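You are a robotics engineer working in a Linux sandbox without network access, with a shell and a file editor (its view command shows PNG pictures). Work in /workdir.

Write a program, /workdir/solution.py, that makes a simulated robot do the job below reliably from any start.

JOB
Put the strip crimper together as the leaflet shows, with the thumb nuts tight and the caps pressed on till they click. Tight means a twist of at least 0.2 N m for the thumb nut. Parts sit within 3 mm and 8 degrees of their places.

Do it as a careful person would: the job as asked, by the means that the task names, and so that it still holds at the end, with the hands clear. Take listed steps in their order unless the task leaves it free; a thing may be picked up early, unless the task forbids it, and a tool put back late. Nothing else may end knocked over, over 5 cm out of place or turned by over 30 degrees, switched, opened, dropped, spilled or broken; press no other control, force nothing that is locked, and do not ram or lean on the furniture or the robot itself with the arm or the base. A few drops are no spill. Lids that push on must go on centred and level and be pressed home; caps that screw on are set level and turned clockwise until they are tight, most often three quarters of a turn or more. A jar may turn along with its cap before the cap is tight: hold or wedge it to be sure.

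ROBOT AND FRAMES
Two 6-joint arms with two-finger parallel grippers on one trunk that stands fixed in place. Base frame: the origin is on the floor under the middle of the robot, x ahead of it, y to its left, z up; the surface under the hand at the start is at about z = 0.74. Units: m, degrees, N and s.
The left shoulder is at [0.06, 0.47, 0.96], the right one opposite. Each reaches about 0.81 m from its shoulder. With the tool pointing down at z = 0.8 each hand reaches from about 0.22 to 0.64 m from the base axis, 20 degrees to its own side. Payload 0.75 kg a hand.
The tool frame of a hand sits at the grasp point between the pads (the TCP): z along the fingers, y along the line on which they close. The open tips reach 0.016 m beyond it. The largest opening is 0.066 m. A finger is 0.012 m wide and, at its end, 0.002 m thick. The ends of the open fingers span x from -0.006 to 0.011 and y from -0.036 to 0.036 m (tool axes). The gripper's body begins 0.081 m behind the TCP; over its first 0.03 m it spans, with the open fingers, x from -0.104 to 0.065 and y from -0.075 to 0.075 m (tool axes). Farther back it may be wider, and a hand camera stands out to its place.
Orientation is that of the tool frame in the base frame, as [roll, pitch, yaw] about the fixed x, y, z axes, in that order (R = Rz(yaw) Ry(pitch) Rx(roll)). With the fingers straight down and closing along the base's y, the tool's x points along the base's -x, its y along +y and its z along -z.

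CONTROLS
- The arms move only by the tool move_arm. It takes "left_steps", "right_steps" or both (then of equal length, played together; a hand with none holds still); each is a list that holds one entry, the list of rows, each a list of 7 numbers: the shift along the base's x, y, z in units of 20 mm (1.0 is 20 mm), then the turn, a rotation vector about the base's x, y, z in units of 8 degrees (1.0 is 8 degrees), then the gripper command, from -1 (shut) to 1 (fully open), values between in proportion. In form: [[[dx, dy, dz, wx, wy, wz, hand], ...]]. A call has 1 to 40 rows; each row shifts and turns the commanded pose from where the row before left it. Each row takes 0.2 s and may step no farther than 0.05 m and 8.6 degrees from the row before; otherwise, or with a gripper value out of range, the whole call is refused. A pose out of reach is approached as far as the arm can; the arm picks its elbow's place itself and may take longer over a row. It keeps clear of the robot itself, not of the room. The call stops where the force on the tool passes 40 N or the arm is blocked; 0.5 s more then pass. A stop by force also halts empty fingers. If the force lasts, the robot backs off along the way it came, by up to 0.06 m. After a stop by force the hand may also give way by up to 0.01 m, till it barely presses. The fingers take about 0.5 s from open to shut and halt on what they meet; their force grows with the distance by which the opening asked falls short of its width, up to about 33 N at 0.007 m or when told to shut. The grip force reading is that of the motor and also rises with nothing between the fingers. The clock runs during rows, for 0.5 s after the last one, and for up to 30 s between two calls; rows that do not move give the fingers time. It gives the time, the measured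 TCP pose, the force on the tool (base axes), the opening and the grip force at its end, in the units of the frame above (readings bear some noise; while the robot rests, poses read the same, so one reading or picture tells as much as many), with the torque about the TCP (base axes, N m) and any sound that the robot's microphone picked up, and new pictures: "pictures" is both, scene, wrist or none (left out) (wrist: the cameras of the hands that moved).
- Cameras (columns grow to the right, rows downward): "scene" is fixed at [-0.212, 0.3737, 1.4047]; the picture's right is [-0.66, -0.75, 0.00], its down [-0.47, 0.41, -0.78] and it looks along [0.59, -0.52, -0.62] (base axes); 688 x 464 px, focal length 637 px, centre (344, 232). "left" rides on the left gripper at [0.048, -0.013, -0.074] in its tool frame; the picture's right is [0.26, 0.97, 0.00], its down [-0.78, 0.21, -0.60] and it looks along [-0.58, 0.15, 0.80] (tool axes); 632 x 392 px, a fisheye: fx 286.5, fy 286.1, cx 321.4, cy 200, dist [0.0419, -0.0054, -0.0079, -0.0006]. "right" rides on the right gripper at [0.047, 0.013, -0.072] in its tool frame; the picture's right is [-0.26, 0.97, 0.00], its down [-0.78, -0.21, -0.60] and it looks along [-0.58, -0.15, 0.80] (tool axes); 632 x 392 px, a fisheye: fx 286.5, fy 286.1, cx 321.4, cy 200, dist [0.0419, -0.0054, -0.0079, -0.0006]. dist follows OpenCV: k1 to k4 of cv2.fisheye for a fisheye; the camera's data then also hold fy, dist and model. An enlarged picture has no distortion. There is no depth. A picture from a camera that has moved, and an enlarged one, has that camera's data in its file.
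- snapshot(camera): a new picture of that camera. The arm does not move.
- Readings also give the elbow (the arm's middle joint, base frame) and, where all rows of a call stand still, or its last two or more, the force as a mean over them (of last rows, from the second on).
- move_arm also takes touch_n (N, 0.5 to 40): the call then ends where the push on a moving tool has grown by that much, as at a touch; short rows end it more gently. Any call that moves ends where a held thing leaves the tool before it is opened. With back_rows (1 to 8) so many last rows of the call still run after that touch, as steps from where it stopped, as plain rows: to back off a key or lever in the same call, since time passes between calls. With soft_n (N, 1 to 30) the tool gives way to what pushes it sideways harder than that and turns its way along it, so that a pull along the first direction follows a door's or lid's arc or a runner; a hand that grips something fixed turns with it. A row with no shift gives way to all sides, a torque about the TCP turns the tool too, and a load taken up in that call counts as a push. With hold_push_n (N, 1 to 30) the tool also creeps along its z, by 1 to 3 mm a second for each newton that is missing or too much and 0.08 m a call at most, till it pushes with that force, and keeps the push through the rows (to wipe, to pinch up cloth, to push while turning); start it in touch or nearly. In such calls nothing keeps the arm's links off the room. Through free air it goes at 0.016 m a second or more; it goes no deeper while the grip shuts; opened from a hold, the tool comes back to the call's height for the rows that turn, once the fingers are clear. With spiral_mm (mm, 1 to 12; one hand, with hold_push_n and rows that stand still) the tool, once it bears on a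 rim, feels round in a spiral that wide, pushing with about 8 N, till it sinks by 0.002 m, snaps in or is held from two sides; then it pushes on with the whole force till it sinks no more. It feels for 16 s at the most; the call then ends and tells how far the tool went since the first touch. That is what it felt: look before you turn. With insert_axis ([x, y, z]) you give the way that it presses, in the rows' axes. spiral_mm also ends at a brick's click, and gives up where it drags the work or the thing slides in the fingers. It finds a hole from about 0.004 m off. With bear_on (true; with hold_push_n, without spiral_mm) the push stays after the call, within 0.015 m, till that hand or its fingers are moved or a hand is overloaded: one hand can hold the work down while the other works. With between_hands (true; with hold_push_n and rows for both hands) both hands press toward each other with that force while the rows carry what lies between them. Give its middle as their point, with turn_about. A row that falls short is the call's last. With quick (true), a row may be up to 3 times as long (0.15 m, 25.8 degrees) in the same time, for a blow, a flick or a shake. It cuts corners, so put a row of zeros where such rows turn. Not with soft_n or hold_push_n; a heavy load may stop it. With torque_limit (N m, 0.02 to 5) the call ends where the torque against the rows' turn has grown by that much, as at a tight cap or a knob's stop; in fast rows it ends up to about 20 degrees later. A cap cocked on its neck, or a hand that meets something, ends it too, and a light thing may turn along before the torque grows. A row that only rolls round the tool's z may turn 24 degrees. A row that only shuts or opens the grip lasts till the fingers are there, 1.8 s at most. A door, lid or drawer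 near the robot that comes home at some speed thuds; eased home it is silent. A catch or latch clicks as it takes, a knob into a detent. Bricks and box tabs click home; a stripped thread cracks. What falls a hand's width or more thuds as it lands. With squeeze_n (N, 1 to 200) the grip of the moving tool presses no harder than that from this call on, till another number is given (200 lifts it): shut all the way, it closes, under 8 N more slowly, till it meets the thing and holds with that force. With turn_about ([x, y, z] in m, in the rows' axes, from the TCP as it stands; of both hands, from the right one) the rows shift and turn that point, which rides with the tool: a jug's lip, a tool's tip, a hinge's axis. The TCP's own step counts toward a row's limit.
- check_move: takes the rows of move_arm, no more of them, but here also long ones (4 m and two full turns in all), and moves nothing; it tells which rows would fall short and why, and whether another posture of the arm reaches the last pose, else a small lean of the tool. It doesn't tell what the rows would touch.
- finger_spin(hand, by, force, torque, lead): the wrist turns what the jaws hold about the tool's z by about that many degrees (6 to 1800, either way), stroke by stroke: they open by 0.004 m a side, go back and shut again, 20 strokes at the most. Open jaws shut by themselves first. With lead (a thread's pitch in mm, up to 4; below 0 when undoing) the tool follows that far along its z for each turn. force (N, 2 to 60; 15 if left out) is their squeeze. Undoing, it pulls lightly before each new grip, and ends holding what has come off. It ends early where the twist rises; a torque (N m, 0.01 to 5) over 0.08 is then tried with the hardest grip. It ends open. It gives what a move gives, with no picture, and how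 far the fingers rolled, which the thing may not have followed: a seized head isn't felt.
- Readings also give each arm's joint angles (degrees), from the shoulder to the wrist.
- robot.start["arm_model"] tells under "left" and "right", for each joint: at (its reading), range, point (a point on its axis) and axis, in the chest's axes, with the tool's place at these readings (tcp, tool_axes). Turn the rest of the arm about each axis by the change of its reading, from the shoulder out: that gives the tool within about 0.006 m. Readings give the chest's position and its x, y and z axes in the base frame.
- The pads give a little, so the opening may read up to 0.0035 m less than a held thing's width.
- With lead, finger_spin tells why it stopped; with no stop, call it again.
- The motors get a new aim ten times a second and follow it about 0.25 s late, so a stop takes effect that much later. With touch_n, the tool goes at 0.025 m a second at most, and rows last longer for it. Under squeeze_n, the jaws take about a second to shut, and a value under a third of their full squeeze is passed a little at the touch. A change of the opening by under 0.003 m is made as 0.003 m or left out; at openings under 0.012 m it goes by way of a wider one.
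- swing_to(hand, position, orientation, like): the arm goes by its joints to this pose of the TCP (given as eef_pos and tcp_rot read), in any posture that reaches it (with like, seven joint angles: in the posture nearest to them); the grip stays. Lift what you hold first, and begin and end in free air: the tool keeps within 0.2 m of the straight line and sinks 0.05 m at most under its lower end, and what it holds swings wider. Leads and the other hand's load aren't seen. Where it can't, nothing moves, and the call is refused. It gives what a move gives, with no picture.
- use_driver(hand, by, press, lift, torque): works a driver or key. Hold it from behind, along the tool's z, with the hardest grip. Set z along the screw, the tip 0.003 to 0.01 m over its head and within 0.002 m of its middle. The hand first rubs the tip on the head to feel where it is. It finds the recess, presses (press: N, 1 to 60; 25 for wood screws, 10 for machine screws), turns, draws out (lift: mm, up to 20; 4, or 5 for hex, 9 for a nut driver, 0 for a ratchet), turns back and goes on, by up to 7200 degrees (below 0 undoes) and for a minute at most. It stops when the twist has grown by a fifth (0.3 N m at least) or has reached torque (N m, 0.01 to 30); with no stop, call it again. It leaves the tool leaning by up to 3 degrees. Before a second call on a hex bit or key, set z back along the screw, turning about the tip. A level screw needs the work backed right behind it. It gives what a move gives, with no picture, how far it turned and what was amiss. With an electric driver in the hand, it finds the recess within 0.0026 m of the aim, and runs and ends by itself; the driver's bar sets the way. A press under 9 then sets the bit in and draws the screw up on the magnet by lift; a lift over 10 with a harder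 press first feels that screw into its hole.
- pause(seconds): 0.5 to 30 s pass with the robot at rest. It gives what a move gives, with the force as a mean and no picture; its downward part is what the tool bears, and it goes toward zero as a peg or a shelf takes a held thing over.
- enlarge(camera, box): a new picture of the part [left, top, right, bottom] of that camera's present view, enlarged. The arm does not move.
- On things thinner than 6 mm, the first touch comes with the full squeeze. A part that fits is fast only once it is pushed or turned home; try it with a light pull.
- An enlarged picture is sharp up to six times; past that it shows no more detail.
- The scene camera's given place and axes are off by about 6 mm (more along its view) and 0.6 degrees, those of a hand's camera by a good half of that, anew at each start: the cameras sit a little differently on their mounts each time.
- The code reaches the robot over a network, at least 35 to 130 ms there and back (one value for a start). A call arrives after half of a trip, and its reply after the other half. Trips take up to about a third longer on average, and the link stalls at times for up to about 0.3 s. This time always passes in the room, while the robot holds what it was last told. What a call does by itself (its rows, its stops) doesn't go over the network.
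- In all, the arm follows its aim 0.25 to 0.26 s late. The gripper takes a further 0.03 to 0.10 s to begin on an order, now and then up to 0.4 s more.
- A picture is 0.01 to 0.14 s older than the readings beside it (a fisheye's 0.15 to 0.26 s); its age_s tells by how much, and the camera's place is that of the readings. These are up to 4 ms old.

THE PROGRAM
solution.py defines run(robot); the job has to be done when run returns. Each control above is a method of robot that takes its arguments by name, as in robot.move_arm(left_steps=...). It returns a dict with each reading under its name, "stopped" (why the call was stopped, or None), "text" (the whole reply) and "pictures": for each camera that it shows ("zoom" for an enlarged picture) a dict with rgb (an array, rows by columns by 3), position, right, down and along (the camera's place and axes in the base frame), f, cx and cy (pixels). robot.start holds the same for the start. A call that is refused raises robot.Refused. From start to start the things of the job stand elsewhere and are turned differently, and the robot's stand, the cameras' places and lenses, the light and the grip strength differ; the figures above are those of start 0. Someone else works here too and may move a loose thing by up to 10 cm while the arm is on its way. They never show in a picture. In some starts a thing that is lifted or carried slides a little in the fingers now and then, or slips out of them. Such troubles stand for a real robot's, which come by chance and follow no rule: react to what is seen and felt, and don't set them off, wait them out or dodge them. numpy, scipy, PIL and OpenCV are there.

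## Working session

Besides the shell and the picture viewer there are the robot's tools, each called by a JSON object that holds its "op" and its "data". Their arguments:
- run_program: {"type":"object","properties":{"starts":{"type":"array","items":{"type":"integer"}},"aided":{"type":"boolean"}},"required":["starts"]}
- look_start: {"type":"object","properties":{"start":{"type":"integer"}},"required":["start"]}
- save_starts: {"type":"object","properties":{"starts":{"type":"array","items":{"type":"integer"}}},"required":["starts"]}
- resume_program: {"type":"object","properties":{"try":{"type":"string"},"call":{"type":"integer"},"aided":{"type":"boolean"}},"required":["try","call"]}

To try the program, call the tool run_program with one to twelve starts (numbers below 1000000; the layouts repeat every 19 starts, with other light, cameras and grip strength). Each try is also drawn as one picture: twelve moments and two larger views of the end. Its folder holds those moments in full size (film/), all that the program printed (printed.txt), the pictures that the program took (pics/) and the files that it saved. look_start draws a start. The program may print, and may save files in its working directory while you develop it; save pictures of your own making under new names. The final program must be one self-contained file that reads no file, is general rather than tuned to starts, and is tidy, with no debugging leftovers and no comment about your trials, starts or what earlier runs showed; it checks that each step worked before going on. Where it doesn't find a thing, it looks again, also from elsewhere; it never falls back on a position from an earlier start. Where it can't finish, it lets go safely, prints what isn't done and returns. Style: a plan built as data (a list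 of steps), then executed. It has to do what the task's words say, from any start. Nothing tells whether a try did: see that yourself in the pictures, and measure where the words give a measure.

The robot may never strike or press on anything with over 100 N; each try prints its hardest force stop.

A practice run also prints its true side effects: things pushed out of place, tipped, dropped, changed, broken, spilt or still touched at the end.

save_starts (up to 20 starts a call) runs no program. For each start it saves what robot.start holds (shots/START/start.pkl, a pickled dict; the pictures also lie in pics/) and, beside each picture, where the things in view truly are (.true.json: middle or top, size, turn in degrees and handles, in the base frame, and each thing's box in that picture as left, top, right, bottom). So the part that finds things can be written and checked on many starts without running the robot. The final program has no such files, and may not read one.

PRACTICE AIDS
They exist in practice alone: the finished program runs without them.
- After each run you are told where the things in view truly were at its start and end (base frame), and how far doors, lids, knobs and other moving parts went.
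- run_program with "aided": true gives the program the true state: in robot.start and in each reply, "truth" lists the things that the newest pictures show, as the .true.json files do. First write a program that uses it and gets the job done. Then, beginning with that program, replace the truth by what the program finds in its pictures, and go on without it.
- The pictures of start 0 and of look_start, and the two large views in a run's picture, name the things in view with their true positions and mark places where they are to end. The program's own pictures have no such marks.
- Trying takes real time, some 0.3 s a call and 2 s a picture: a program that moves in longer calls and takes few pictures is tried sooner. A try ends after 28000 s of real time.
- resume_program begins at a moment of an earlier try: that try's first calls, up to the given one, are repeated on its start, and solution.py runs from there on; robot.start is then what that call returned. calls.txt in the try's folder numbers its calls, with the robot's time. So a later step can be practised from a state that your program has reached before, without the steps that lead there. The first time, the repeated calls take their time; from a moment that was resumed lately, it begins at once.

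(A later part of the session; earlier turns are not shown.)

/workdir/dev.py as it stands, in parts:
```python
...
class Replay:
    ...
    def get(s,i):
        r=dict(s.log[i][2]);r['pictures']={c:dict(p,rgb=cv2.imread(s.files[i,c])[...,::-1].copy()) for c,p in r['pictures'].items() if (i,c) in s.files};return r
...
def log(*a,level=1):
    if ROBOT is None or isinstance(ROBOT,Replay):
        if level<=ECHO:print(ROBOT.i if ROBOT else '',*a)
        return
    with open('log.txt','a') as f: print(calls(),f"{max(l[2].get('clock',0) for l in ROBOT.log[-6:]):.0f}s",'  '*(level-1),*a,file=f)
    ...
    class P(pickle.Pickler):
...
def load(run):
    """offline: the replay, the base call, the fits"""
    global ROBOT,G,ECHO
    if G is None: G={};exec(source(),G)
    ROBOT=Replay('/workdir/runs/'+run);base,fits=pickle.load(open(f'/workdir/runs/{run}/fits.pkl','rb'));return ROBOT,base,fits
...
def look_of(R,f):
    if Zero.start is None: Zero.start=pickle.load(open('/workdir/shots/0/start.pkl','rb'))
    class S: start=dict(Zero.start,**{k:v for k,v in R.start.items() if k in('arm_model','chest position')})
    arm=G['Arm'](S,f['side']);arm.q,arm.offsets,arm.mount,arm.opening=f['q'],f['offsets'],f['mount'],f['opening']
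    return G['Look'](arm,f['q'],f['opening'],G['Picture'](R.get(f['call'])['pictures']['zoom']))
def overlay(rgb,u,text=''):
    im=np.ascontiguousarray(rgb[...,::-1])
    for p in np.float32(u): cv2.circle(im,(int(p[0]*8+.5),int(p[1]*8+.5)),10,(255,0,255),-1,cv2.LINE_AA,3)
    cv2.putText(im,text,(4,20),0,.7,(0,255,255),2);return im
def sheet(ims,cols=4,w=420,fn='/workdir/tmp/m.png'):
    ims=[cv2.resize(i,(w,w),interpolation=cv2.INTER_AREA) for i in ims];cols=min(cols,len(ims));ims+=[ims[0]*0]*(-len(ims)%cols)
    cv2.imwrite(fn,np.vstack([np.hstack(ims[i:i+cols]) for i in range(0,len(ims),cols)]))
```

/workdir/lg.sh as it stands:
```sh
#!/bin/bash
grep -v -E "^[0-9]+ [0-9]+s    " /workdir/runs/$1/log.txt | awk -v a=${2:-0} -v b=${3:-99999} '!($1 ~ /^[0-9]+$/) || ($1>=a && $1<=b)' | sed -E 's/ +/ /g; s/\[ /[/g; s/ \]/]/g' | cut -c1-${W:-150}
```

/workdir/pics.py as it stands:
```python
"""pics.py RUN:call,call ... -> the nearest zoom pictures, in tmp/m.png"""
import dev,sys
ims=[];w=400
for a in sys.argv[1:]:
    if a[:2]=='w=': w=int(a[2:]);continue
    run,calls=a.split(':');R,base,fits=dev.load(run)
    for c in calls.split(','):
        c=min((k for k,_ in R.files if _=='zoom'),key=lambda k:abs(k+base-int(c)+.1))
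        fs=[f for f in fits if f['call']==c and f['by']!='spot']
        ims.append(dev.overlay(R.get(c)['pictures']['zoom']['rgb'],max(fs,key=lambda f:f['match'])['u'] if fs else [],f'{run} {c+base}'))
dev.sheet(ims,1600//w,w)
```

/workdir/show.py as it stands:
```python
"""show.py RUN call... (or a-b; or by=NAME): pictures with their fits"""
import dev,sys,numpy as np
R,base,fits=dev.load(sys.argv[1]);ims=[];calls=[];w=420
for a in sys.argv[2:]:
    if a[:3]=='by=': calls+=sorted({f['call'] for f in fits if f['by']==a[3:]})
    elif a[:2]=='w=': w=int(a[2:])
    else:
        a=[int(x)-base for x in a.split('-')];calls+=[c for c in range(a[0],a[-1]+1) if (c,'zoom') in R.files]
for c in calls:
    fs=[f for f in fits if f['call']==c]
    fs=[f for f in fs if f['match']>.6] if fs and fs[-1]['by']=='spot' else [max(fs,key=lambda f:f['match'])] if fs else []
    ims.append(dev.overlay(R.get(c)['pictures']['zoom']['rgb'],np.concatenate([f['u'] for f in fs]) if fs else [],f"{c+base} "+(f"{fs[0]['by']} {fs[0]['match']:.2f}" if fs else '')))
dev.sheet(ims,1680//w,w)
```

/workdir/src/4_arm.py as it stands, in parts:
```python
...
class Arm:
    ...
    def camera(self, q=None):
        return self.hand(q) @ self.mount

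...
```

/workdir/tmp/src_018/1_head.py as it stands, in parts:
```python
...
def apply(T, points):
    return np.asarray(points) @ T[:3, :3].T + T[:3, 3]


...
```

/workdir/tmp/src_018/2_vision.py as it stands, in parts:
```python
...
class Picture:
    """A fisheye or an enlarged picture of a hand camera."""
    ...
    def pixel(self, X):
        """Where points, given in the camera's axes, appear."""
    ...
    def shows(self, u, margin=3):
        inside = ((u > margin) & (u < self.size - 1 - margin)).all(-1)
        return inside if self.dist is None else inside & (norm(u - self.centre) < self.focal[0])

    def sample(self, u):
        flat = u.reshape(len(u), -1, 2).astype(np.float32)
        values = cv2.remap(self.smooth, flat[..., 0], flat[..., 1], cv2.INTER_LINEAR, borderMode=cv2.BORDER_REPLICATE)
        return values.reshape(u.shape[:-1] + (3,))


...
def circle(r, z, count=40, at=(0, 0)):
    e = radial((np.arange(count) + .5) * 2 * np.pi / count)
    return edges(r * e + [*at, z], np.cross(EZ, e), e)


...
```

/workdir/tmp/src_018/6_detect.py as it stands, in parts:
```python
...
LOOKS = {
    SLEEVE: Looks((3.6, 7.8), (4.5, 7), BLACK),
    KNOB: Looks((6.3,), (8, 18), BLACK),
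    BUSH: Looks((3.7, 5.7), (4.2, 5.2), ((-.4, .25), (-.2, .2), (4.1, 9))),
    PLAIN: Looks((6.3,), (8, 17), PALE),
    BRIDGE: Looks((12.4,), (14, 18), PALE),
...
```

```bash
cd /workdir; for r in 201 203 199 204 208 202 194 196; do echo == $r; grep -E "twists|press " runs/019_start$r/log.txt | sed -E 's/ +/ /g' | cut -c1-130; done | head -120
```

```text
== 201
511 652s press 5 [-0.53 -0.14 30.98] [-2.6 -3.6 7.7] 
512 654s press 8 [ 0.08 -0.21 29.8 ] [-2.4 -3.1 16.1] snap
574 731s press 5 [-0.42 0.3 31.19] [-1.9 -3.1 8.1] 
575 732s press 8 [ 0.3 0.12 30.1 ] [-0.2 -0.6 14.5] snap
751 972s twists [0.17, 0.22, 0.22, 0.23, 0.2, 0.26, 0.24, 0.31, 0.3, 0.27, 0.3, 0.27, 0.16, 0.11, 0.08]
896 1182s twists [0.17, 0.2, 0.2, 0.13, 0.17, 0.25, 0.25, 0.25, 0.25, 0.29, 0.32, 0.26, 0.23, 0.31, 0.27]
1067 1423s twists [0.25, 0.28, 0.31, 0.33]
1151 1531s press 5 [ 0.49 -0.01 64.25] [ 0.5 -0.3 10.9] snap
== 203
501 627s press 5 [ 0.23 -0.09 31.12] [5.9 4.7 7.6] snap
568 707s press 5 [-0.19 -0.04 31.27] [2.1 2.6 7.9] snap
758 966s twists [0.18, 0.18, 0.17, 0.23, 0.2, 0.24, 0.25, 0.26, 0.26, 0.2, 0.25, 0.28, 0.28, 0.31, 0.33]
885 1158s twists [0.22, 0.31, 0.41]
1081 1452s twists [0.31, 0.34, 0.3]
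1152 1539s press 5 [-0.27 -0.02 64.61] [2.2 2.8 9.2] 
1153 1540s press 8 [ 0.37 0.29 63.49] [ 3.5 4.8 17.2] snap
== 199
518 641s press 5 [ 0.05 0.28 31.15] [5.5 4.4 4.4] 
519 642s press 8 [-0.56 -0.08 29.32] [ 3.2 2.1 15.9] snap
588 733s press 5 [ 0.42 0.08 31.62] [2.9 2.8 6.7] 
589 734s press 8 [-0.17 -0.19 30.39] [ 4.1 3.7 16.2] snap
838 1055s twists [0.19, 0.23, 0.24, 0.27, 0.25, 0.29, 0.27, 0.32, 0.34]
1007 1288s twists [0.17, 0.14, 0.23, 0.19, 0.2, 0.18, 0.17, 0.2, 0.22, 0.25, 0.25, 0.24, 0.24, 0.26, 0.3]
1028 1307s twists [0.26, 0.21, 0.29, 0.25, 0.23, 0.22, 0.21, 0.23, 0.15, 0.17, 0.17, 0.17, 0.18, 0.21, 0.21]
1041 1320s twists [0.28, 0.37, 0.32]
1184 1534s twists [0.37, 0.4, 0.44]
1390 1748s press 5 [ 0.5 0.31 64.88] [0.7 1.1 6.2] 
1391 1749s press 8 [-0.36 0.48 63.74] [ 6.8 4.4 17.5] snap
== 204
498 618s press 5 [ 0.24 -0.28 31.84] [-2.4 -1.4 13.5] snap
546 679s press 5 [-0.95 -0.12 32.43] [3.6 3.4 6.7] 
547 680s press 8 [-0.11 -0.16 31.18] [ 3.4 3.5 17.1] snap
750 961s twists [0.16, 0.2, 0.24, 0.1, 0.24, 0.27, 0.31, 0.27, 0.38]
876 1143s twists [0.23, 0.17, 0.24, 0.22, 0.31, 0.26, 0.33]
1033 1368s twists [0.19, 0.16, 0.24, 0.08, 0.2, 0.13, 0.14, 0.24, 0.17, 0.27, 0.24, 0.3, 0.35, 0.38]
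1138 1506s press 5 [-0.63 -0.09 64.8 ] [0.7 0.4 5.4] 
1139 1507s press 8 [-0.2 0.23 63.74] [ 3.9 3.1 16.5] snap
== 208
469 588s press 5 [-0.14 0.08 30.35] [-2.8 -1.2 12.2] snap
525 657s press 5 [ 0.01 0.41 31.25] [2.1 2.2 7. ] 
526 659s press 8 [-0.54 -0.09 30.01] [ 2. 0.9 16.4] snap
722 935s twists [0.21, 0.25, 0.23, 0.27, 0.32, 0.27, 0.4]
846 1123s twists [0.17, 0.19, 0.2, 0.22, 0.18, 0.19, 0.24, 0.21, 0.23, 0.25, 0.27, 0.31, 0.33]
996 1327s twists [0.24, 0.28, 0.25, 0.21, 0.33, 0.19, 0.21, 0.22, 0.12, 0.13, 0.09, 0.23, 0.18, 0.35, 0.25]
1017 1346s twists [0.25, 0.31, 0.28, 0.26, 0.25, 0.2, 0.18, 0.17, 0.17, 0.06, 0.14, 0.12, 0.07, 0.15, 0.26]
1092 1432s press 5 [-0.65 0.53 65.29] [5.1 2.2 4.1] 
1093 1433s press 8 [-1.38 0.29 63.15] [ 3. 1.6 15.1] snap
== 202
466 568s press 5 [-0.79 -0.18 32.06] [3.8 1.1 8.7] 
467 570s press 8 [-0.04 -0.28 30.94] [-1.5 0.7 16.8] snap
519 633s press 5 [-1.04 0.08 31.49] [-5.7 -1.4 7.2] 
520 634s press 8 [-0.08 0.15 30.15] [ 7.6 2.4 19.1] snap
709 871s twists [0.26, 0.28, 0.24, 0.18, 0.19, 0.15, 0.17, 0.18, 0.2, 0.21, 0.3, 0.33, 0.31]
== 194
546 678s press 5 [ 0.41 -0.48 31.88] [0.9 0.9 6. ] 
547 680s press 8 [-0.06 0.22 30.98] [ 1.4 2.1 15.9] snap
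610 760s press 5 [ 0.74 -0.55 31.67] [2.2 2.3 6.3] 
611 761s press 8 [ 0.14 -0.16 30.57] [ 3.8 4.5 14.9] snap
835 1066s twists [0.29, 0.25, 0.2, 0.19, 0.07, 0.13, 0.23, 0.23, 0.21, 0.21, 0.28, 0.26, 0.3, 0.32, 0.31]
973 1273s twists [0.31, 0.33, 0.37]
== 196
468 651s press 5 [ 0.41 -0.46 31.57] [-0.1 -0.4 6.2] 
469 653s press 8 [ 0.21 0.1 30.66] [-0.1 -2.6 16. ] snap
530 732s press 5 [ 1.02 -0.83 33.22] [1.5 0.9 7. ] 
531 733s press 8 [ 0.54 0.01 31.8 ] [ 2.9 2.6 17.4] snap
776 1077s twists [0.12, 0.19, 0.25, 0.26, 0.16, 0.28, 0.36, 0.38]
898 1265s twists [0.19, 0.22, 0.25, 0.24, 0.27, 0.28, 0.27, 0.3, 0.29, 0.28, 0.35]
```

```bash
cd /workdir; for r in 191 192 194 196 199 200 201 202 203 204 207 208; do echo == $r; grep -E "TROUBLE|gone" runs/019_start$r/log.txt | sed -E 's/ +/ /g' | cut -c1-110 | head -9; done; ls runs/019_start201; ls runs
```

```text
== 191
== 192
76 110s TROUBLE the right arm was stopped: stopped in row 2 (right hand): the held thing left the tool; the co
179 235s TROUBLE the other outer stud is out of reach
313 407s TROUBLE the bronze collar is not where it was
317 410s gone bronze collar [0.427 0.054 0.749]
383 493s TROUBLE something is in the way of the fingers at the plain roller
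702 888s gone thumb nut [0.323 0.007 0.749]
718 912s TROUBLE no way to set the thumb nut down
720 915s TROUBLE no way to set the thumb nut down
721 916s TROUBLE no way to set the thumb nut down
== 194
198 264s TROUBLE the bronze collar is not where it was
208 274s gone bronze collar [ 0.31 -0.348 0.748]
470 589s TROUBLE something is in the way of the fingers at the guide roller
693 867s gone thumb nut [ 0.241 -0.039 0.751]
718 903s gone thumb nut [ 0.238 -0.096 0.784]
875 1126s gone thumb nut [0.224 0.02 0.791]
979 1278s TROUBLE the thumb nut is not in its place
988 1290s gone thumb nut [0.228 0.009 0.748]
1034 1369s TROUBLE something is in the way of the fingers at the thumb nut
== 196
323 456s gone driving roller [ 0.424 -0.307 0.769]
620 842s gone thumb nut [0.271 0.035 0.748]
644 883s gone thumb nut [ 0.267 -0.132 0.76 ]
662 911s TROUBLE the thumb nut stays out of reach
666 918s gone thumb nut [0.205 0.023 0.81 ]
791 1108s gone thumb nut [ 0.267 -0.13 0.748]
982 1434s TROUBLE no thumb nut is to be seen
1067 1601s TROUBLE no thumb nut is to be seen
1152 1765s TROUBLE no thumb nut is to be seen
== 199
129 184s TROUBLE the spacer sleeve is not in its place
157 222s gone steel bush [ 0.445 -0.084 0.756]
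473 590s TROUBLE the green cap is not where it was
483 601s gone green cap [ 0.346 -0.547 0.746]
554 692s TROUBLE something is in the way of the fingers at the green cap
700 868s TROUBLE something is in the way of the fingers at the thumb nut
730 906s TROUBLE something is in the way of the fingers at the thumb nut
808 1022s TROUBLE something is in the way of the fingers at the thumb nut
971 1248s TROUBLE the thumb nut is not where it was
== 200
142 197s gone steel bush [ 0.371 -0.103 0.757]
418 522s TROUBLE the right arm was stopped: stopped in row 2 (right hand): the force on the tool passed its li
435 540s TROUBLE something is in the way of the fingers at the green cap
452 560s TROUBLE something is in the way of the fingers at the green cap
478 592s TROUBLE the base is not where it was
486 605s TROUBLE the base is not to be seen
493 617s TROUBLE the base is not to be seen
500 630s TROUBLE the base is not to be seen
507 642s TROUBLE the base is not to be seen
== 201
430 554s TROUBLE something is in the way of the fingers at the guide roller
628 796s gone thumb nut [0.439 0.245 0.75 ]
906 1200s gone thumb nut [0.439 0.244 0.749]
1023 1373s TROUBLE something is in the way of the fingers at the thumb nut
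1041 1394s TROUBLE something is in the way of the fingers at the thumb nut
== 202
157 213s gone steel bush [ 0.451 -0.149 0.757]
790 977s TROUBLE something is in the way of the fingers at the thumb nut
842 1063s TROUBLE the thumb nut is not where it was
850 1077s TROUBLE the base is not to be seen
857 1087s TROUBLE the base is not to be seen
864 1096s TROUBLE the base is not to be seen
871 1106s TROUBLE the base is not to be seen
878 1116s TROUBLE the base is not to be seen
885 1126s TROUBLE the base is not to be seen
== 203
622 774s gone thumb nut [0.356 0.244 0.749]
768 984s gone thumb nut [0.447 0.185 0.749]
896 1177s gone thumb nut [0.355 0.246 0.749]
920 1212s gone thumb nut [0.29 0.01 0.745]
1036 1393s TROUBLE something is in the way of the fingers at the thumb nut
== 204
408 512s TROUBLE something is in the way of the fingers at the guide roller
576 716s TROUBLE the right arm was stopped: stopped in row 3 (right hand): the held thing left the tool; the c
604 757s gone thumb nut [ 0.257 -0.043 0.747]
715 922s TROUBLE the thumb nut is not where it was
== 207
447 575s TROUBLE something is in the way of the fingers at the green cap
472 605s TROUBLE the fingers missed the green cap
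497 637s TROUBLE the green cap has slipped out of the fingers
567 722s gone green cap [ 0.435 -0.203 0.748]
580 742s TROUBLE the green cap is not where it was
593 760s TROUBLE the green cap is not where it was
606 778s TROUBLE the green cap is not where it was
619 796s TROUBLE the green cap is not where it was
632 815s TROUBLE the green cap is not where it was
== 208
165 224s gone steel bush [ 0.356 -0.09 0.756]
229 298s TROUBLE the bronze collar is not in its place
686 894s TROUBLE something is in the way of the fingers at the thumb nut
852 1128s TROUBLE the thumb nut is not in its place
calls.txt
ck_103.pkl
ck_1072.pkl
ck_1091.pkl
ck_1125.pkl
ck_1142.pkl
ck_142.pkl
ck_158.pkl
ck_201.pkl
ck_217.pkl
ck_232.pkl
ck_243.pkl
ck_285.pkl
ck_299.pkl
ck_337.pkl
ck_350.pkl
ck_365.pkl
ck_386.pkl
ck_406.pkl
ck_416.pkl
ck_469.pkl
ck_48.pkl
ck_483.pkl
ck_500.pkl
ck_517.pkl
ck_558.pkl
ck_580.pkl
ck_596.pkl
ck_624.pkl
ck_666.pkl
ck_756.pkl
ck_797.pkl
ck_89.pkl
ck_901.pkl
ck_946.pkl
film
film.png
fits.pkl
log.pkl
log.txt
pics
printed.txt
solution.py
002_start0
003_start0
004_start0
005_start0
005_start1
005_start12
005_start5
006_start0
006_start12
007_start0
008_start0
009_start0
010_start9
011_start11
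011_start16
011_start2
011_start3
011_start5
011_start6
012_start0
013_start0
013_start1
013_start3
015_start0
015_start16
015_start5
016_start16
017_start0
017_start1
017_start15
017_start16
017_start3
017_start5
017_start7
017_start8
018_start5
019_start191
019_start192
019_start194
019_start196
019_start199
019_start200
019_start201
019_start202
019_start203
019_start204
019_start207
019_start208
```

```bash
cd /workdir; cat runs/019_start201/printed.txt; tail -5 runs/019_start201/calls.txt; cat runs/019_start191/log.txt | cut -c1-170 | grep -v follow; cat runs/019_start191/printed.txt
```

```text
The strip crimper is assembled.
1155 1536.0 s move_arm
1156 1536.1 s enlarge
1157 1537.0 s swing_to
1158 1538.0 s move_arm
1159 1540.8 s move_arm
35 38s    base right 0.24
37 41s    base right 0.12
39 44s    base right 0.19
41 47s    base right 0.0
43 50s    base right 0.17
46 57s    base left 0.9
48 59s    base left 0.85
Stopped: the base could not be measured. Not done: spacer sleeve, spacer sleeve, steel bush, bronze collar, bronze collar, plain roller, driving roller, guide roller, guide roller, green cap, green cap, bridge plate, thumb nut, thumb nut, thumb nut, knob, red cap.
```

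View /workdir/runs/019_start191/film.png

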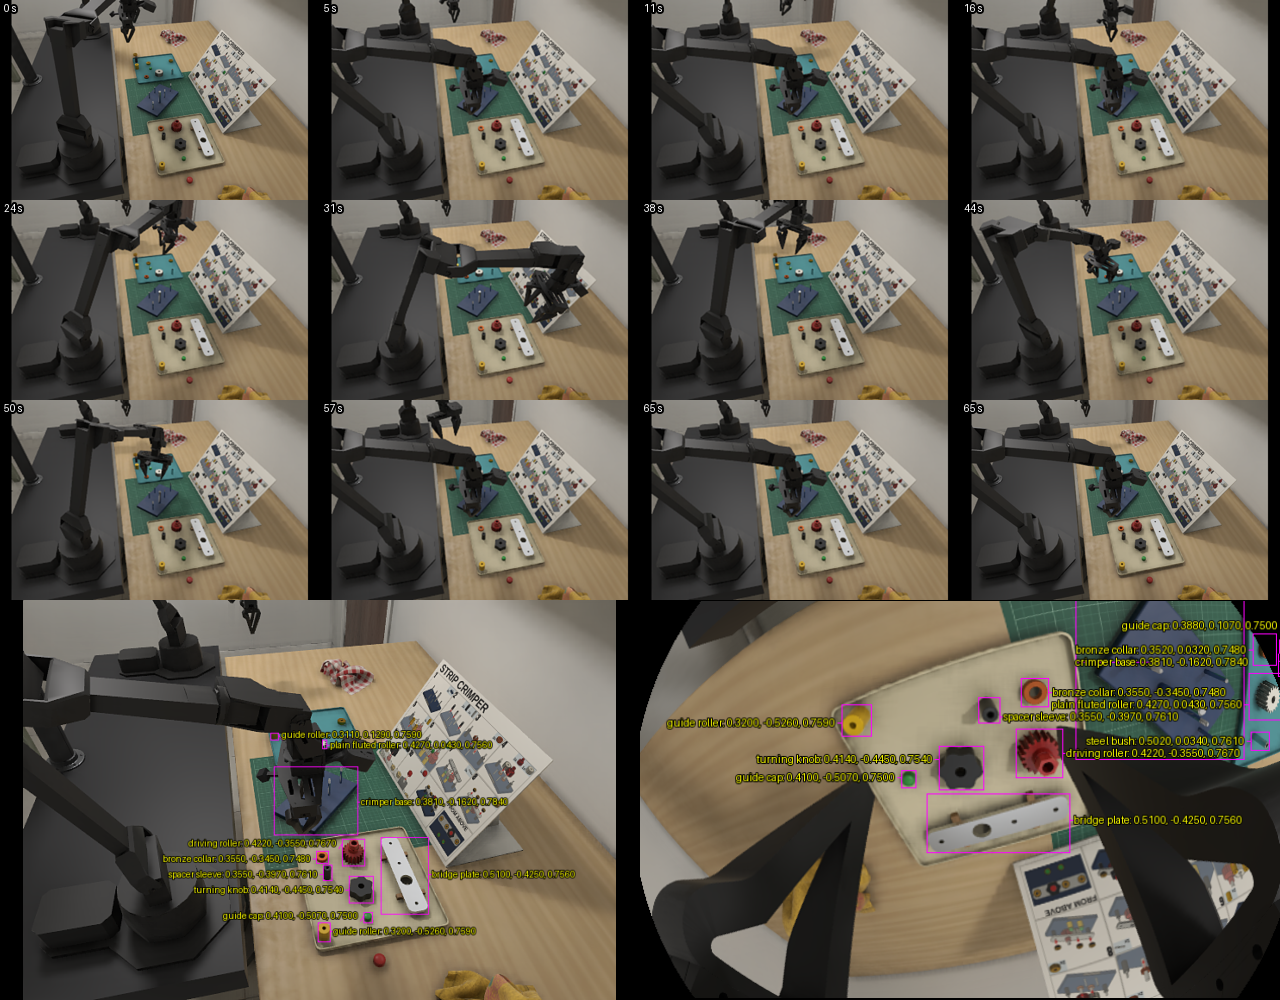

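```bash
cd /workdir; python3 pics.py 019_start191:35,37,39,41,43,46,48,26 w=400
```

```text
(no output)
```

View /workdir/tmp/m.png

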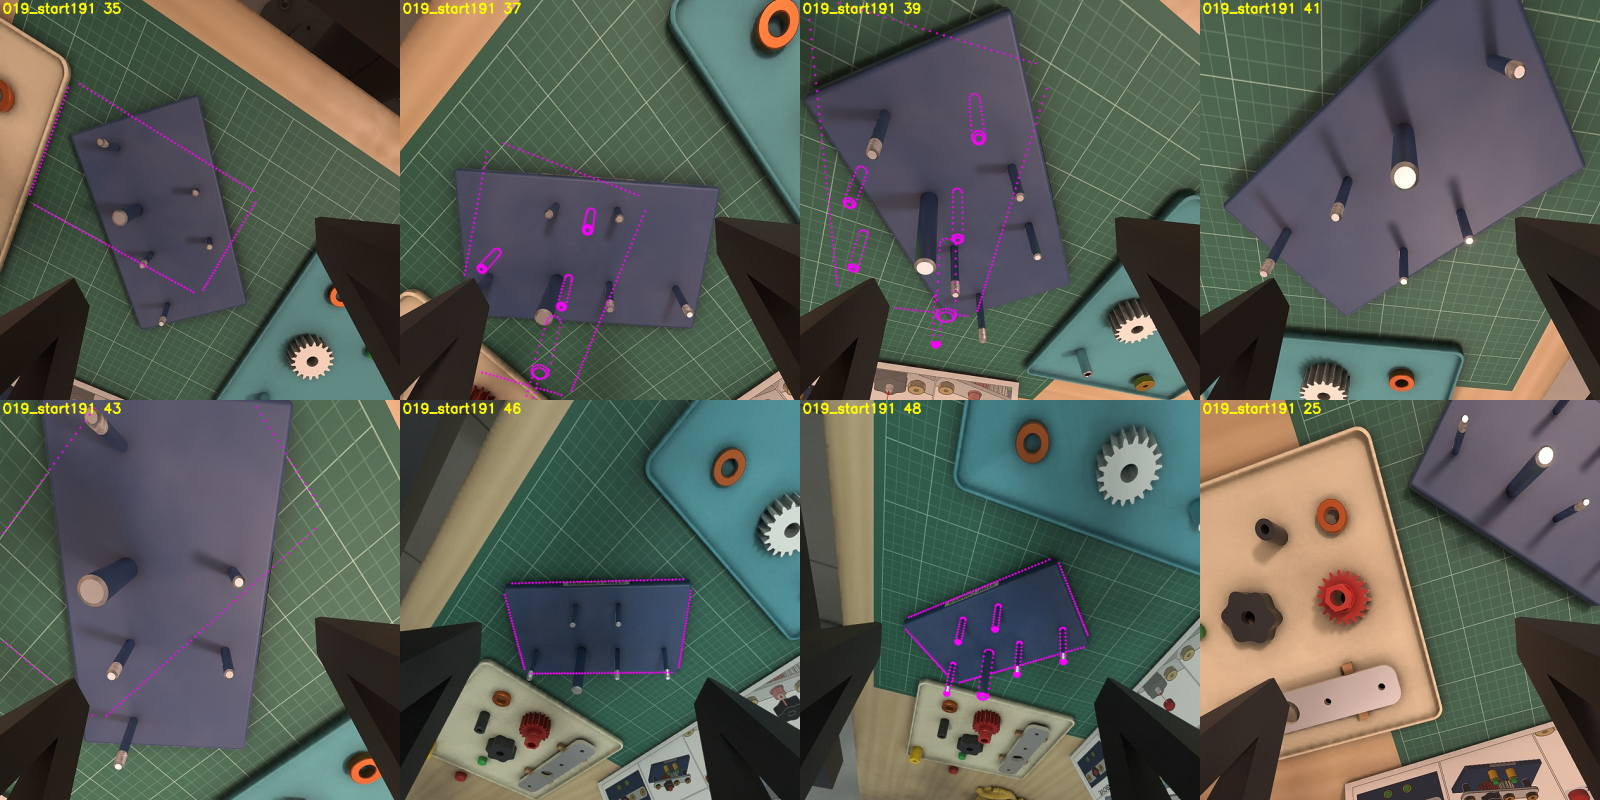

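```bash
cd /workdir; cat > tmp/col.py <<'E'
import sys;sys.path.insert(0,'/workdir')
import dev,glob,os,numpy as np,cv2,pickle
out=[]
for d in sorted(glob.glob('runs/019_*')+glob.glob('runs/017_*')):
    run=os.path.basename(d)
    try: R,base,fits=dev.load(run)
    except Exception as e: print(run,e);continue
    G=dev.G;globals().update({k:G[k] for k in ('apply','inv','circle','LOOKS','Picture','radial','INNER_FACE','HALF_WIDTH','OUTER_FACE')})
    kinds={k.name:k for k in LOOKS}
    side=lambda c:R.log[c][1]['camera']
    cache={}
    def pic(c):
        if c not in cache: cache[c]=Picture(R.get(c)['pictures']['zoom'])
        return cache[c]
    fing={}
    for s in 'left','right':
        fs=[f for f in fits if f['by']=='fit_mount' and side(f['call'])==s]
        f=max(fs,key=lambda f:f['match']);P=pic(f['call'])
        op=[R.log[i][2].get(s+'_opening') for i in range(f['call']) if R.log[i][2].get(s+'_opening')][-1]
        X=np.array([[x*(.0051+.345*d),y*(op/2+.097*d),-d] for d in np.linspace(.004,.025,10) for x in np.linspace(-.7,.7,5) for y in(-1,1)])
        u=P.pixel(apply(f['T'],X));u=u[P.shows(u)]
        fing[s]=np.median(P.sample(u[:,None])[:,0],0)
    for f in fits:
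        if f['match']<.8 or f['by'] not in('spot','fit_base','prepare'): continue
        s=side(f['call']);P=pic(f['call'])
        if f['by']=='spot':
            k=kinds[f['kind']];r=np.mean(LOOKS[k].band)*1e-3
            X=circle(r,k.height-k.dome*.5,16,(.0218*(k.name=='bridge plate'),0))[:,0];name=k.name
        elif f['by']=='prepare':
            X=np.array([[x,y,0] for x in np.linspace(-.09,.09,7) for y in np.linspace(-.05,.05,5)]);name='base'
        else: continue
        u=P.pixel(apply(f['T'],X));u=u[P.shows(u)]
        if len(u)<5: continue
        out.append((run,s,name,np.median(P.sample(u[:,None])[:,0],0),fing[s]))
    print(run,{s:fing[s].round(1) for s in fing},flush=True)
pickle.dump(out,open('tmp/col.pkl','wb'))
E
time python3 tmp/col.py
```

```text
017_start0 {'left': array([44.4, 40.9, 36.3], dtype=float32), 'right': array([42.9, 45.1, 44.5], dtype=float32)}
017_start1 {'left': array([38.2, 35.9, 32.2], dtype=float32), 'right': array([42.4, 44.3, 45. ], dtype=float32)}
017_start15 {'left': array([42.6, 39.9, 33.2], dtype=float32), 'right': array([33.9, 33.5, 31.9], dtype=float32)}
017_start16 {'left': array([37.6, 32.4, 25.4], dtype=float32), 'right': array([42.6, 42.6, 41.3], dtype=float32)}
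017_start3 {'left': array([40.7, 37.4, 32.7], dtype=float32), 'right': array([36.4, 41.3, 44.2], dtype=float32)}
017_start5 {'left': array([28.1, 25.9, 21.6], dtype=float32), 'right': array([38.3, 42.5, 41.8], dtype=float32)}
017_start7 {'left': array([35.6, 34. , 29.4], dtype=float32), 'right': array([41.4, 40.2, 37.6], dtype=float32)}
017_start8 {'left': array([41.4, 36.6, 30.8], dtype=float32), 'right': array([35.8, 36.4, 35.8], dtype=float32)}
019_start191 {'left': array([35.2, 34.4, 29.2], dtype=float32), 'right': array([45.1, 36.4, 31.6], dtype=float32)}
019_start192 {'left': array([39.7, 39. , 36.1], dtype=float32), 'right': array([48.9, 46. , 43.2], dtype=float32)}
019_start194 {'left': array([45.7, 41.5, 35.6], dtype=float32), 'right': array([51.4, 50.2, 46.8], dtype=float32)}
019_start196 {'left': array([41.3, 41.2, 36.7], dtype=float32), 'right': array([43.5, 44.6, 41.2], dtype=float32)}
019_start199 {'left': array([33.9, 31.5, 27.5], dtype=float32), 'right': array([41.8, 41.5, 41.4], dtype=float32)}
019_start200 {'left': array([34.7, 33.4, 30.4], dtype=float32), 'right': array([35.6, 38.6, 41. ], dtype=float32)}
019_start201 {'left': array([31.3, 30.3, 26.2], dtype=float32), 'right': array([45.2, 41.2, 33. ], dtype=float32)}
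019_start202 {'left': array([35.2, 30.5, 24.8], dtype=float32), 'right': array([44.7, 46.5, 43.7], dtype=float32)}
019_start203 {'left': array([31. , 29.3, 23.6], dtype=float32), 'right': array([43. , 41.1, 36.7], dtype=float32)}
019_start204 {'left': array([44.3, 40.3, 34.5], dtype=float32), 'right': array([41.3, 41. , 38.2], dtype=float32)}
019_start207 {'left': array([44. , 41.6, 36.2], dtype=float32), 'right': array([40.1, 38.6, 35.8], dtype=float32)}
019_start208 {'left': array([50.2, 48. , 44.4], dtype=float32), 'right': array([57.2, 59.3, 57.7], dtype=float32)}
real	0m35.607s
user	0m28.176s
sys	0m2.356s
```

```bash
cd /workdir; cat > tmp/col2.py <<'E'
import pickle,numpy as np,collections
out=pickle.load(open('tmp/col.pkl','rb'))
np.set_printoptions(precision=2,suppress=True,linewidth=170)
ch=lambda c:np.array([np.log((c[0]+10)/(c[1]+10)),np.log((c[2]+10)/(c[1]+10)),np.log(c+10).mean()])
g=collections.defaultdict(list)
for run,s,name,c,f in out: g[name].append((run,s,c,f))
for name,v in g.items():
    per=collections.defaultdict(list)
    for run,s,c,f in v: per[run,s].append((c,f))
    raw=np.array([np.median([ch(c) for c,f in x],0) for x in per.values()])
    print(f'{name:15}',len(v),len(per),'raw',raw.mean(0),raw.std(0),raw.min(0),raw.max(0))
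    for a in 1,:
        wb=np.array([np.median([ch(c*(f[1]/f)**a) for c,f in x],0) for x in per.values()])
        print(f'{"":23}',a,wb.mean(0),wb.std(0),wb.min(0),wb.max(0))
        wb=np.array([ch(c*(f[1]/f)**a) for _,_,c,f in v]);print(f'{"":23} all',np.percentile(wb,[2,98],axis=0).T.ravel())
E
python3 tmp/col2.py
```

```text
base            90 37 raw [-0.16  0.28  4.53] [0.04 0.05 0.15] [-0.23  0.16  4.18] [-0.09  0.39  4.81]
                        1 [-0.19  0.36  4.55] [0.06 0.08 0.15] [-0.28  0.25  4.23] [-0.09  0.49  4.83]
                        all [-0.28 -0.07  0.24  0.48  4.33  4.87]
spacer sleeve   94 37 raw [-0.02  0.02  4.26] [0.03 0.03 0.14] [-0.09 -0.05  4.04] [0.03 0.1  4.66]
                        1 [-0.04  0.1   4.28] [0.04 0.06 0.14] [-0.12  0.01  4.05] [0.02 0.2  4.67]
                        all [-0.12  0.02  0.01  0.19  3.93  4.67]
green cap       258 38 raw [-0.73 -0.59  4.6 ] [0.05 0.05 0.12] [-0.86 -0.71  4.34] [-0.64 -0.47  4.8 ]
                        1 [-0.76 -0.51  4.62] [0.04 0.07 0.12] [-0.84 -0.63  4.34] [-0.65 -0.4   4.82]
                        all [-0.87 -0.63 -0.67 -0.39  4.31  4.91]
steel bush      40 28 raw [-0.05  0.01  5.23] [0.03 0.03 0.19] [-0.1  -0.03  4.76] [0.   0.07 5.49]
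                        1 [-0.08  0.1   5.25] [0.06 0.06 0.19] [-0.17 -0.    4.77] [0.05 0.21 5.5 ]
                        all [-0.17  0.04  0.01  0.19  4.77  5.53]
plain roller    168 38 raw [ 0.   -0.03  5.38] [0.03 0.03 0.11] [-0.06 -0.1   5.16] [0.05 0.03 5.56]
                        1 [-0.03  0.06  5.4 ] [0.05 0.06 0.1 ] [-0.11 -0.03  5.18] [0.06 0.16 5.58]
                        all [-0.1   0.06 -0.03  0.15  5.13  5.59]
thumb nut       183 31 raw [ 0.22 -0.95  4.78] [0.03 0.04 0.17] [ 0.09 -1.02  4.43] [ 0.26 -0.84  5.21]
                        1 [ 0.18 -0.86  4.79] [0.05 0.06 0.17] [ 0.09 -0.96  4.47] [ 0.28 -0.76  5.22]
                        all [-0.02  0.27 -0.96 -0.52  4.32  5.32]
bronze collar   102 34 raw [ 0.61 -0.56  4.57] [0.03 0.04 0.13] [ 0.53 -0.63  4.3 ] [ 0.66 -0.47  4.8 ]
                        1 [ 0.58 -0.48  4.59] [0.04 0.05 0.13] [ 0.47 -0.56  4.31] [ 0.65 -0.39  4.81]
                        all [ 0.48  0.65 -0.57 -0.39  4.17  5.01]
driving roller  108 19 raw [ 0.84 -0.02  4.62] [0.08 0.04 0.15] [ 0.66 -0.09  4.4 ] [0.96 0.05 4.95]
                        1 [0.85 0.02 4.64] [0.09 0.03 0.15] [ 0.63 -0.02  4.44] [0.97 0.1  4.96]
                        all [ 0.59  1.09 -0.03  0.1   4.31  5.02]
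knob            139 19 raw [-0.02  0.02  4.12] [0.04 0.04 0.15] [-0.09 -0.05  3.83] [0.03 0.09 4.47]
                        1 [-0.01  0.06  4.14] [0.02 0.03 0.15] [-0.05  0.01  3.86] [0.02 0.14 4.47]
                        all [-0.05  0.02  0.01  0.14  3.85  4.48]
bridge plate    73 19 raw [-0.01  0.01  5.3 ] [0.03 0.03 0.16] [-0.07 -0.06  5.  ] [0.04 0.07 5.55]
                        1 [-0.    0.05  5.32] [0.03 0.03 0.16] [-0.05  0.    5.01] [0.05 0.16 5.55]
                        all [-0.05  0.05  0.    0.15  4.9   5.6 ]
red cap         135 18 raw [ 0.96 -0.04  4.49] [0.05 0.04 0.11] [ 0.89 -0.1   4.3 ] [1.03 0.03 4.68]
                        1 [0.96 0.   4.5 ] [0.05 0.03 0.11] [ 0.82 -0.04  4.31] [1.03 0.08 4.7 ]
                        all [ 0.75  1.07 -0.04  0.07  4.22  4.81]
guide roller    38 23 raw [ 0.19 -1.09  4.84] [0.03 0.23 0.13] [ 0.13 -1.49  4.55] [ 0.24 -0.7   5.03]
                        1 [ 0.15 -0.99  4.86] [0.05 0.25 0.13] [ 0.08 -1.44  4.56] [ 0.23 -0.5   5.05]
                        all [ 0.08  0.22 -1.44 -0.51  4.56  5.15]
```

```bash
cd /workdir; W=170 ./lg.sh 019_start194 660 725; echo; W=170 ./lg.sh 019_start196 590 670
```

```text
664 817s check 0.9 [0.1 -0.1 -0.1 0.1 0.6 0.4]
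664 817s === step 12 thumb nut
664 817s far 0.509
668 824s spot [0.24 -0.04 0.74] 1.0
668 824s grasp thumb nut left yaw 98 lean 0 cost 2.5
672 832s close 0.91 [1. 1.2 1.3]
681 843s shut [-0.3 0. -0.5] opening 0.0247 33.3
685 852s held 0.93 180 moved [0. -0. -0.1 -0. -0.1 0.2] at [-3.07 0.05 6.68] axis [0. 0.]
687 856s set down [0.6 0.6 4.1] [0.3 0.8 3.3]
693 867s gone thumb nut [0.241 -0.039 0.751]
696 871s spot [0.24 -0.1 0.74] 3.0
696 871s grasp thumb nut left yaw -29 lean 14 cost 2.3
699 876s close 1.0 [2.5 2.4 -0.5]
706 884s shut [-0.1 -0.6 0.4] opening 0.0247 33.2
710 890s held 0.98 178 moved [-2.1 1.1 0.3 0.1 -0.4 0.3] at [-2.08 -0.28 5.95] axis [-14.4 2.]
712 893s set down [-1.7 3.7 36.9] [-0.3 4.2 3.5]
718 903s gone thumb nut [0.238 -0.096 0.784]
720 905s grasp thumb nut right yaw 110 lean 0 cost 1.7
723 909s close 0.91 [-0.4 0.3 -0.3]

590 797s gate 0.044 from [-0.5 0.3 1.9] dip [0.7 -0.3 -2.5] to [0.3 -0.7 -4.7] [0.7 0.4 2.6]
591 799s seat [-0.35 0.04 0.54] [-7.6 -9. 3.6]
596 804s check 0.95 [-0. -0.1 0. -0.5 -0.1 0.4]
596 804s === step 12 thumb nut
596 804s far 0.547
600 812s spot [0.27 0.035 0.74] 0.9
600 812s grasp thumb nut left yaw -27 lean 0 cost 1.4
604 816s close 0.99 [-0.8 -0.4 0.6]
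608 822s shut [-0.4 0.2 -0.2] opening 0.0244 33.1
612 828s held 0.96 178 moved [0. -0. 0.1 0.3 -0. 0.2] at [-3.3 0.11 5.98] axis [-0. -0.3]
614 832s set down [1. -0. 0.6] [-0.6 -1.6 13.8]
620 842s gone thumb nut [0.271 0.035 0.748]
624 850s spot [0.265 -0.13 0.74] 1.4
624 850s grasp thumb nut left yaw -27 lean 26 cost 2.2
627 855s close 0.92 [-0.6 0.2 1.4]
632 862s shut [-0.1 0.6 -0.1] opening 0.0244 33.2
636 868s held 0.87 174 moved [0.2 0. 0.1 0.3 -0. 0.3] at [-0.37 0.14 6.88] axis [-25.5 -0.2]
638 873s set down [1.8 -1.7 12.8] [-3.7 14.8 8.8]
644 883s gone thumb nut [0.267 -0.132 0.76]
648 889s spot [0.205 0.02 0.74] 3.6
648 889s grasp thumb nut left yaw -34 lean 0 cost 1.6
651 893s close 1.0 [0.1 -0.7 -1.5]
654 897s shut [0.2 -0.1 0.6] opening 0.0248 32.4
658 904s held 0.96 181 moved [-0.8 -0.1 -0. 1.4 -0.8 0.3] at [-3.44 -0.02 5.16] axis [-0.1 0.4]
660 908s set down [0.1 3.1 62.5] [0.6 -1.9 3.4]
662 911s heard thud, thud 0.037
662 911s TROUBLE the thumb nut stays out of reach
663 912s far 0.547
666 918s gone thumb nut [0.205 0.023 0.81]
668 920s grasp thumb nut right yaw -30 lean 0 cost 2.0
```

```bash
cd /workdir; python3 pics.py 019_start194:693,988 019_start196:620,323 019_start201:628 019_start203:622,920 019_start199:157 019_start202:157 019_start208:165 019_start204:604 019_start192:702 w=400
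```

```text
(no output)
```

View /workdir/tmp/m.png

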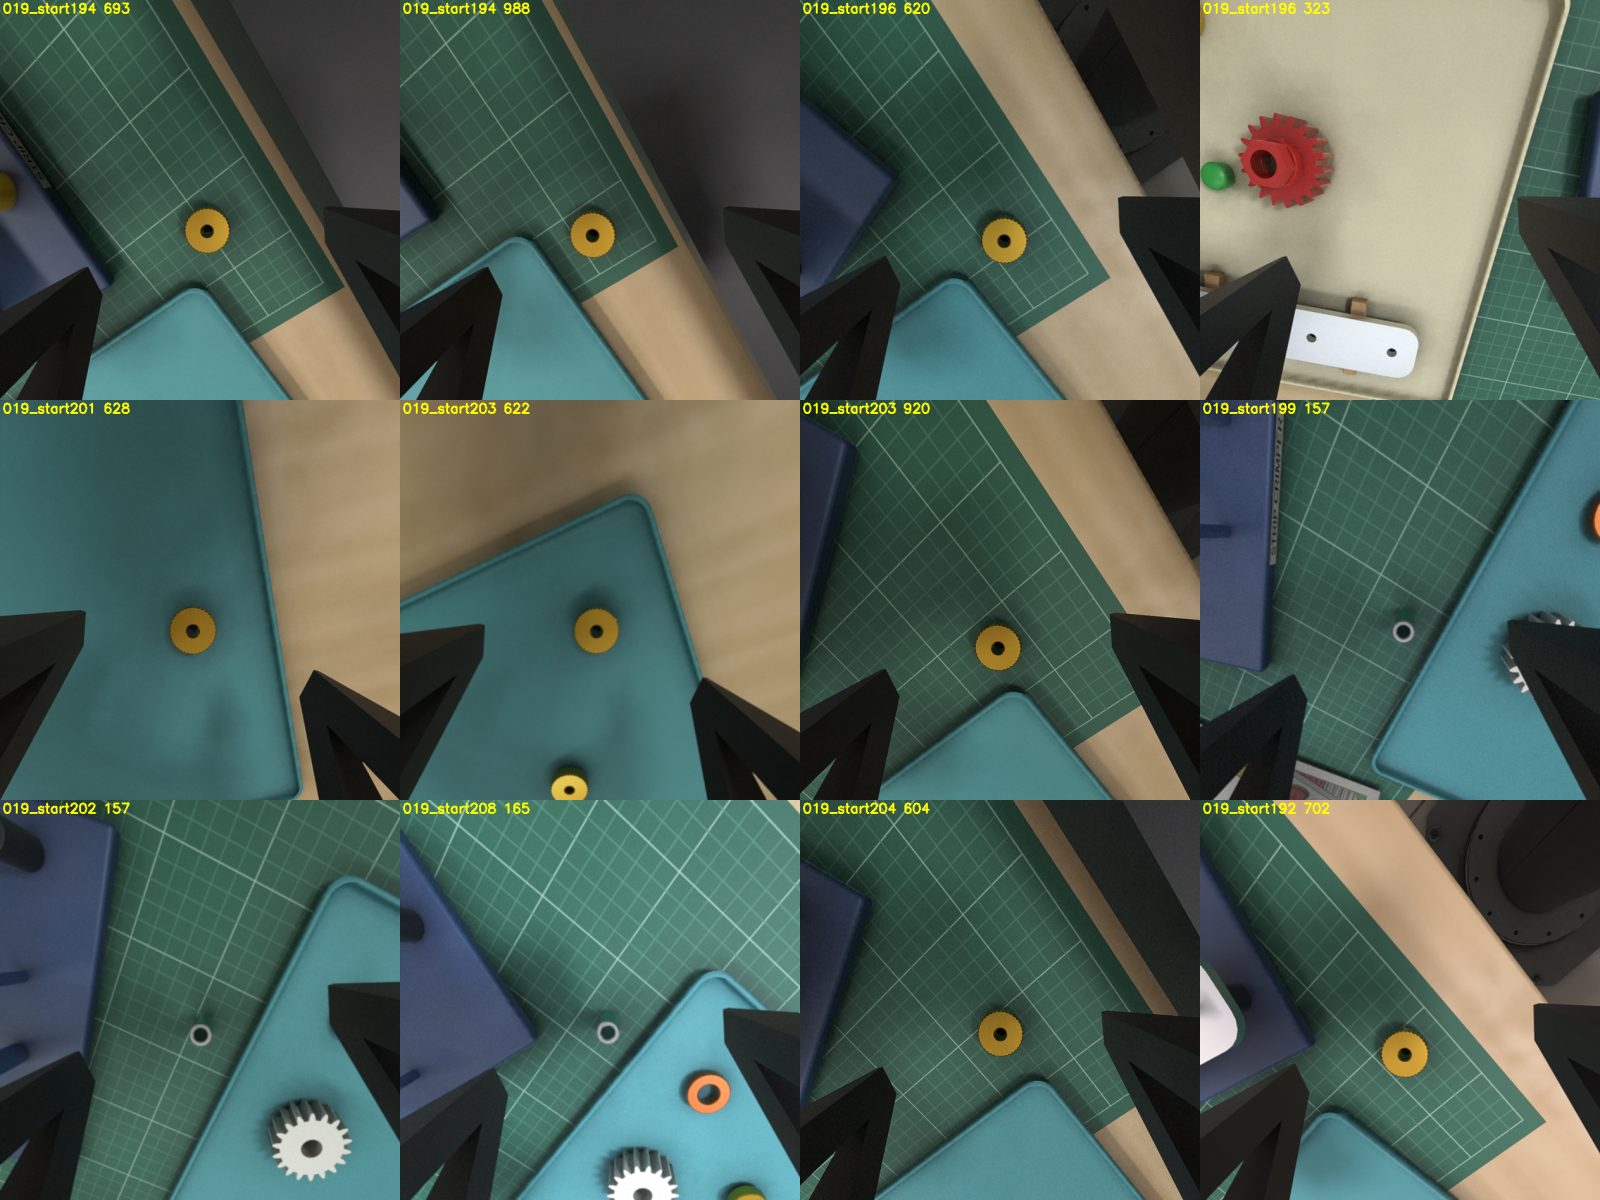

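```bash
cd /workdir; cat > tmp/g.py <<'E'
import sys;sys.path.insert(0,'/workdir')
import dev,numpy as np
ims=[]
for a in sys.argv[1:]:
    run,calls=a.split(':');R,base,fits=dev.load(run);G=dev.G
    for c in map(int,calls.split(',')):
        fs=[f for f in fits if f['call']==c]
        print(run,c,len(fs))
        for f in fs:
            look=dev.look_of(R,f);T=look.arm.camera(look.q)@f['T']
            print('   ',f['by'],f.get('kind'),round(f['match'],2),len(f['u']),T[:3,3],f['world'][:3,3])
            ims.append(dev.overlay(look.picture.rgb,f['u'],f"{f.get('kind')} {f['match']:.2f}"))
dev.sheet(ims[:12],4,400)
E
python3 tmp/g.py 019_start194:693,988 019_start196:620,323 019_start201:628 019_start203:622,920 019_start199:157 019_start202:157 019_start208:165 019_start204:604 019_start192:702
```

```text
019_start194 693 2
    spot guide roller 0.5 165 [ 0.2352 -0.0389  0.7447] [ 0.2359 -0.039   0.742 ]
    spot thumb nut 0.54 194 [ 0.238  -0.0364  0.741 ] [ 0.2383 -0.0369  0.742 ]
019_start194 988 3
    spot steel bush 0.28 169 [0.2367 0.02   0.741 ] [0.2375 0.0204 0.742 ]
    spot guide roller 0.46 166 [0.2247 0.0063 0.7448] [0.2254 0.0063 0.742 ]
    spot thumb nut 0.6 194 [0.2281 0.009  0.741 ] [0.2283 0.0086 0.742 ]
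019_start196 620 2
    spot guide roller 0.5 165 [0.2689 0.0327 0.743 ] [0.2688 0.0329 0.742 ]
    spot thumb nut 0.59 194 [0.2721 0.0354 0.7393] [0.2716 0.0352 0.742 ]
019_start196 323 6
    spot plain roller 0.17 174 [ 0.4781 -0.3257  0.7419] [ 0.4782 -0.3258  0.742 ]
    spot bridge plate 0.31 181 [ 0.5029 -0.2727  0.7526] [ 0.5029 -0.2729  0.753 ]
    spot bridge plate 0.29 142 [ 0.5298 -0.2747  0.7542] [ 0.5305 -0.2749  0.753 ]
    spot green cap 1.0 72 [ 0.4191 -0.4229  0.7418] [ 0.4194 -0.4225  0.742 ]
    spot red cap 0.43 79 [ 0.4086 -0.389   0.7421] [ 0.4089 -0.3902  0.742 ]
    spot driving roller 0.94 265 [ 0.4033 -0.3757  0.7454] [ 0.404  -0.3774  0.742 ]
019_start201 628 2
    spot guide roller 0.48 165 [0.4354 0.2442 0.7466] [0.4361 0.2438 0.742 ]
    spot thumb nut 0.55 194 [0.4389 0.2439 0.7435] [0.4392 0.2434 0.742 ]
019_start203 622 4
    spot guide roller 0.46 166 [0.3522 0.2449 0.7457] [0.3529 0.245  0.742 ]
    spot guide roller 0.54 142 [0.4356 0.1905 0.7442] [0.4354 0.1906 0.742 ]
    spot thumb nut 0.51 192 [0.3558 0.2444 0.7423] [0.356  0.2445 0.742 ]
    spot thumb nut 0.71 154 [0.4472 0.1848 0.7423] [0.4459 0.1853 0.742 ]
019_start203 920 2
    spot guide roller 0.49 166 [0.2891 0.009  0.7431] [0.2887 0.0095 0.742 ]
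    spot thumb nut 0.59 194 [0.2929 0.0115 0.7398] [0.292  0.0116 0.742 ]
019_start199 157 1
    spot steel bush 0.54 168 [ 0.4424 -0.084   0.7415] [ 0.4419 -0.0841  0.742 ]
019_start202 157 3
    spot steel bush 0.58 168 [ 0.4506 -0.149   0.742 ] [ 0.4508 -0.149   0.742 ]
    spot steel bush 0.41 169 [ 0.4829 -0.0639  0.7419] [ 0.4819 -0.0656  0.742 ]
    spot plain roller 0.96 177 [ 0.4852 -0.061   0.7458] [ 0.4869 -0.0596  0.742 ]
019_start208 165 2
    spot steel bush 0.59 168 [ 0.3547 -0.0893  0.7409] [ 0.3545 -0.0897  0.742 ]
    spot bronze collar 0.73 104 [ 0.3514 -0.0162  0.7424] [ 0.3509 -0.0162  0.742 ]
019_start204 604 2
    spot guide roller 0.5 165 [ 0.2525 -0.0444  0.7444] [ 0.2523 -0.0444  0.742 ]
    spot thumb nut 0.58 193 [ 0.2556 -0.0422  0.741 ] [ 0.2551 -0.0426  0.742 ]
019_start192 702 2
    spot guide roller 0.51 166 [0.3186 0.0062 0.7425] [0.3185 0.0064 0.742 ]
    spot thumb nut 0.59 195 [0.3223 0.0087 0.7402] [0.3219 0.0088 0.742 ]
```

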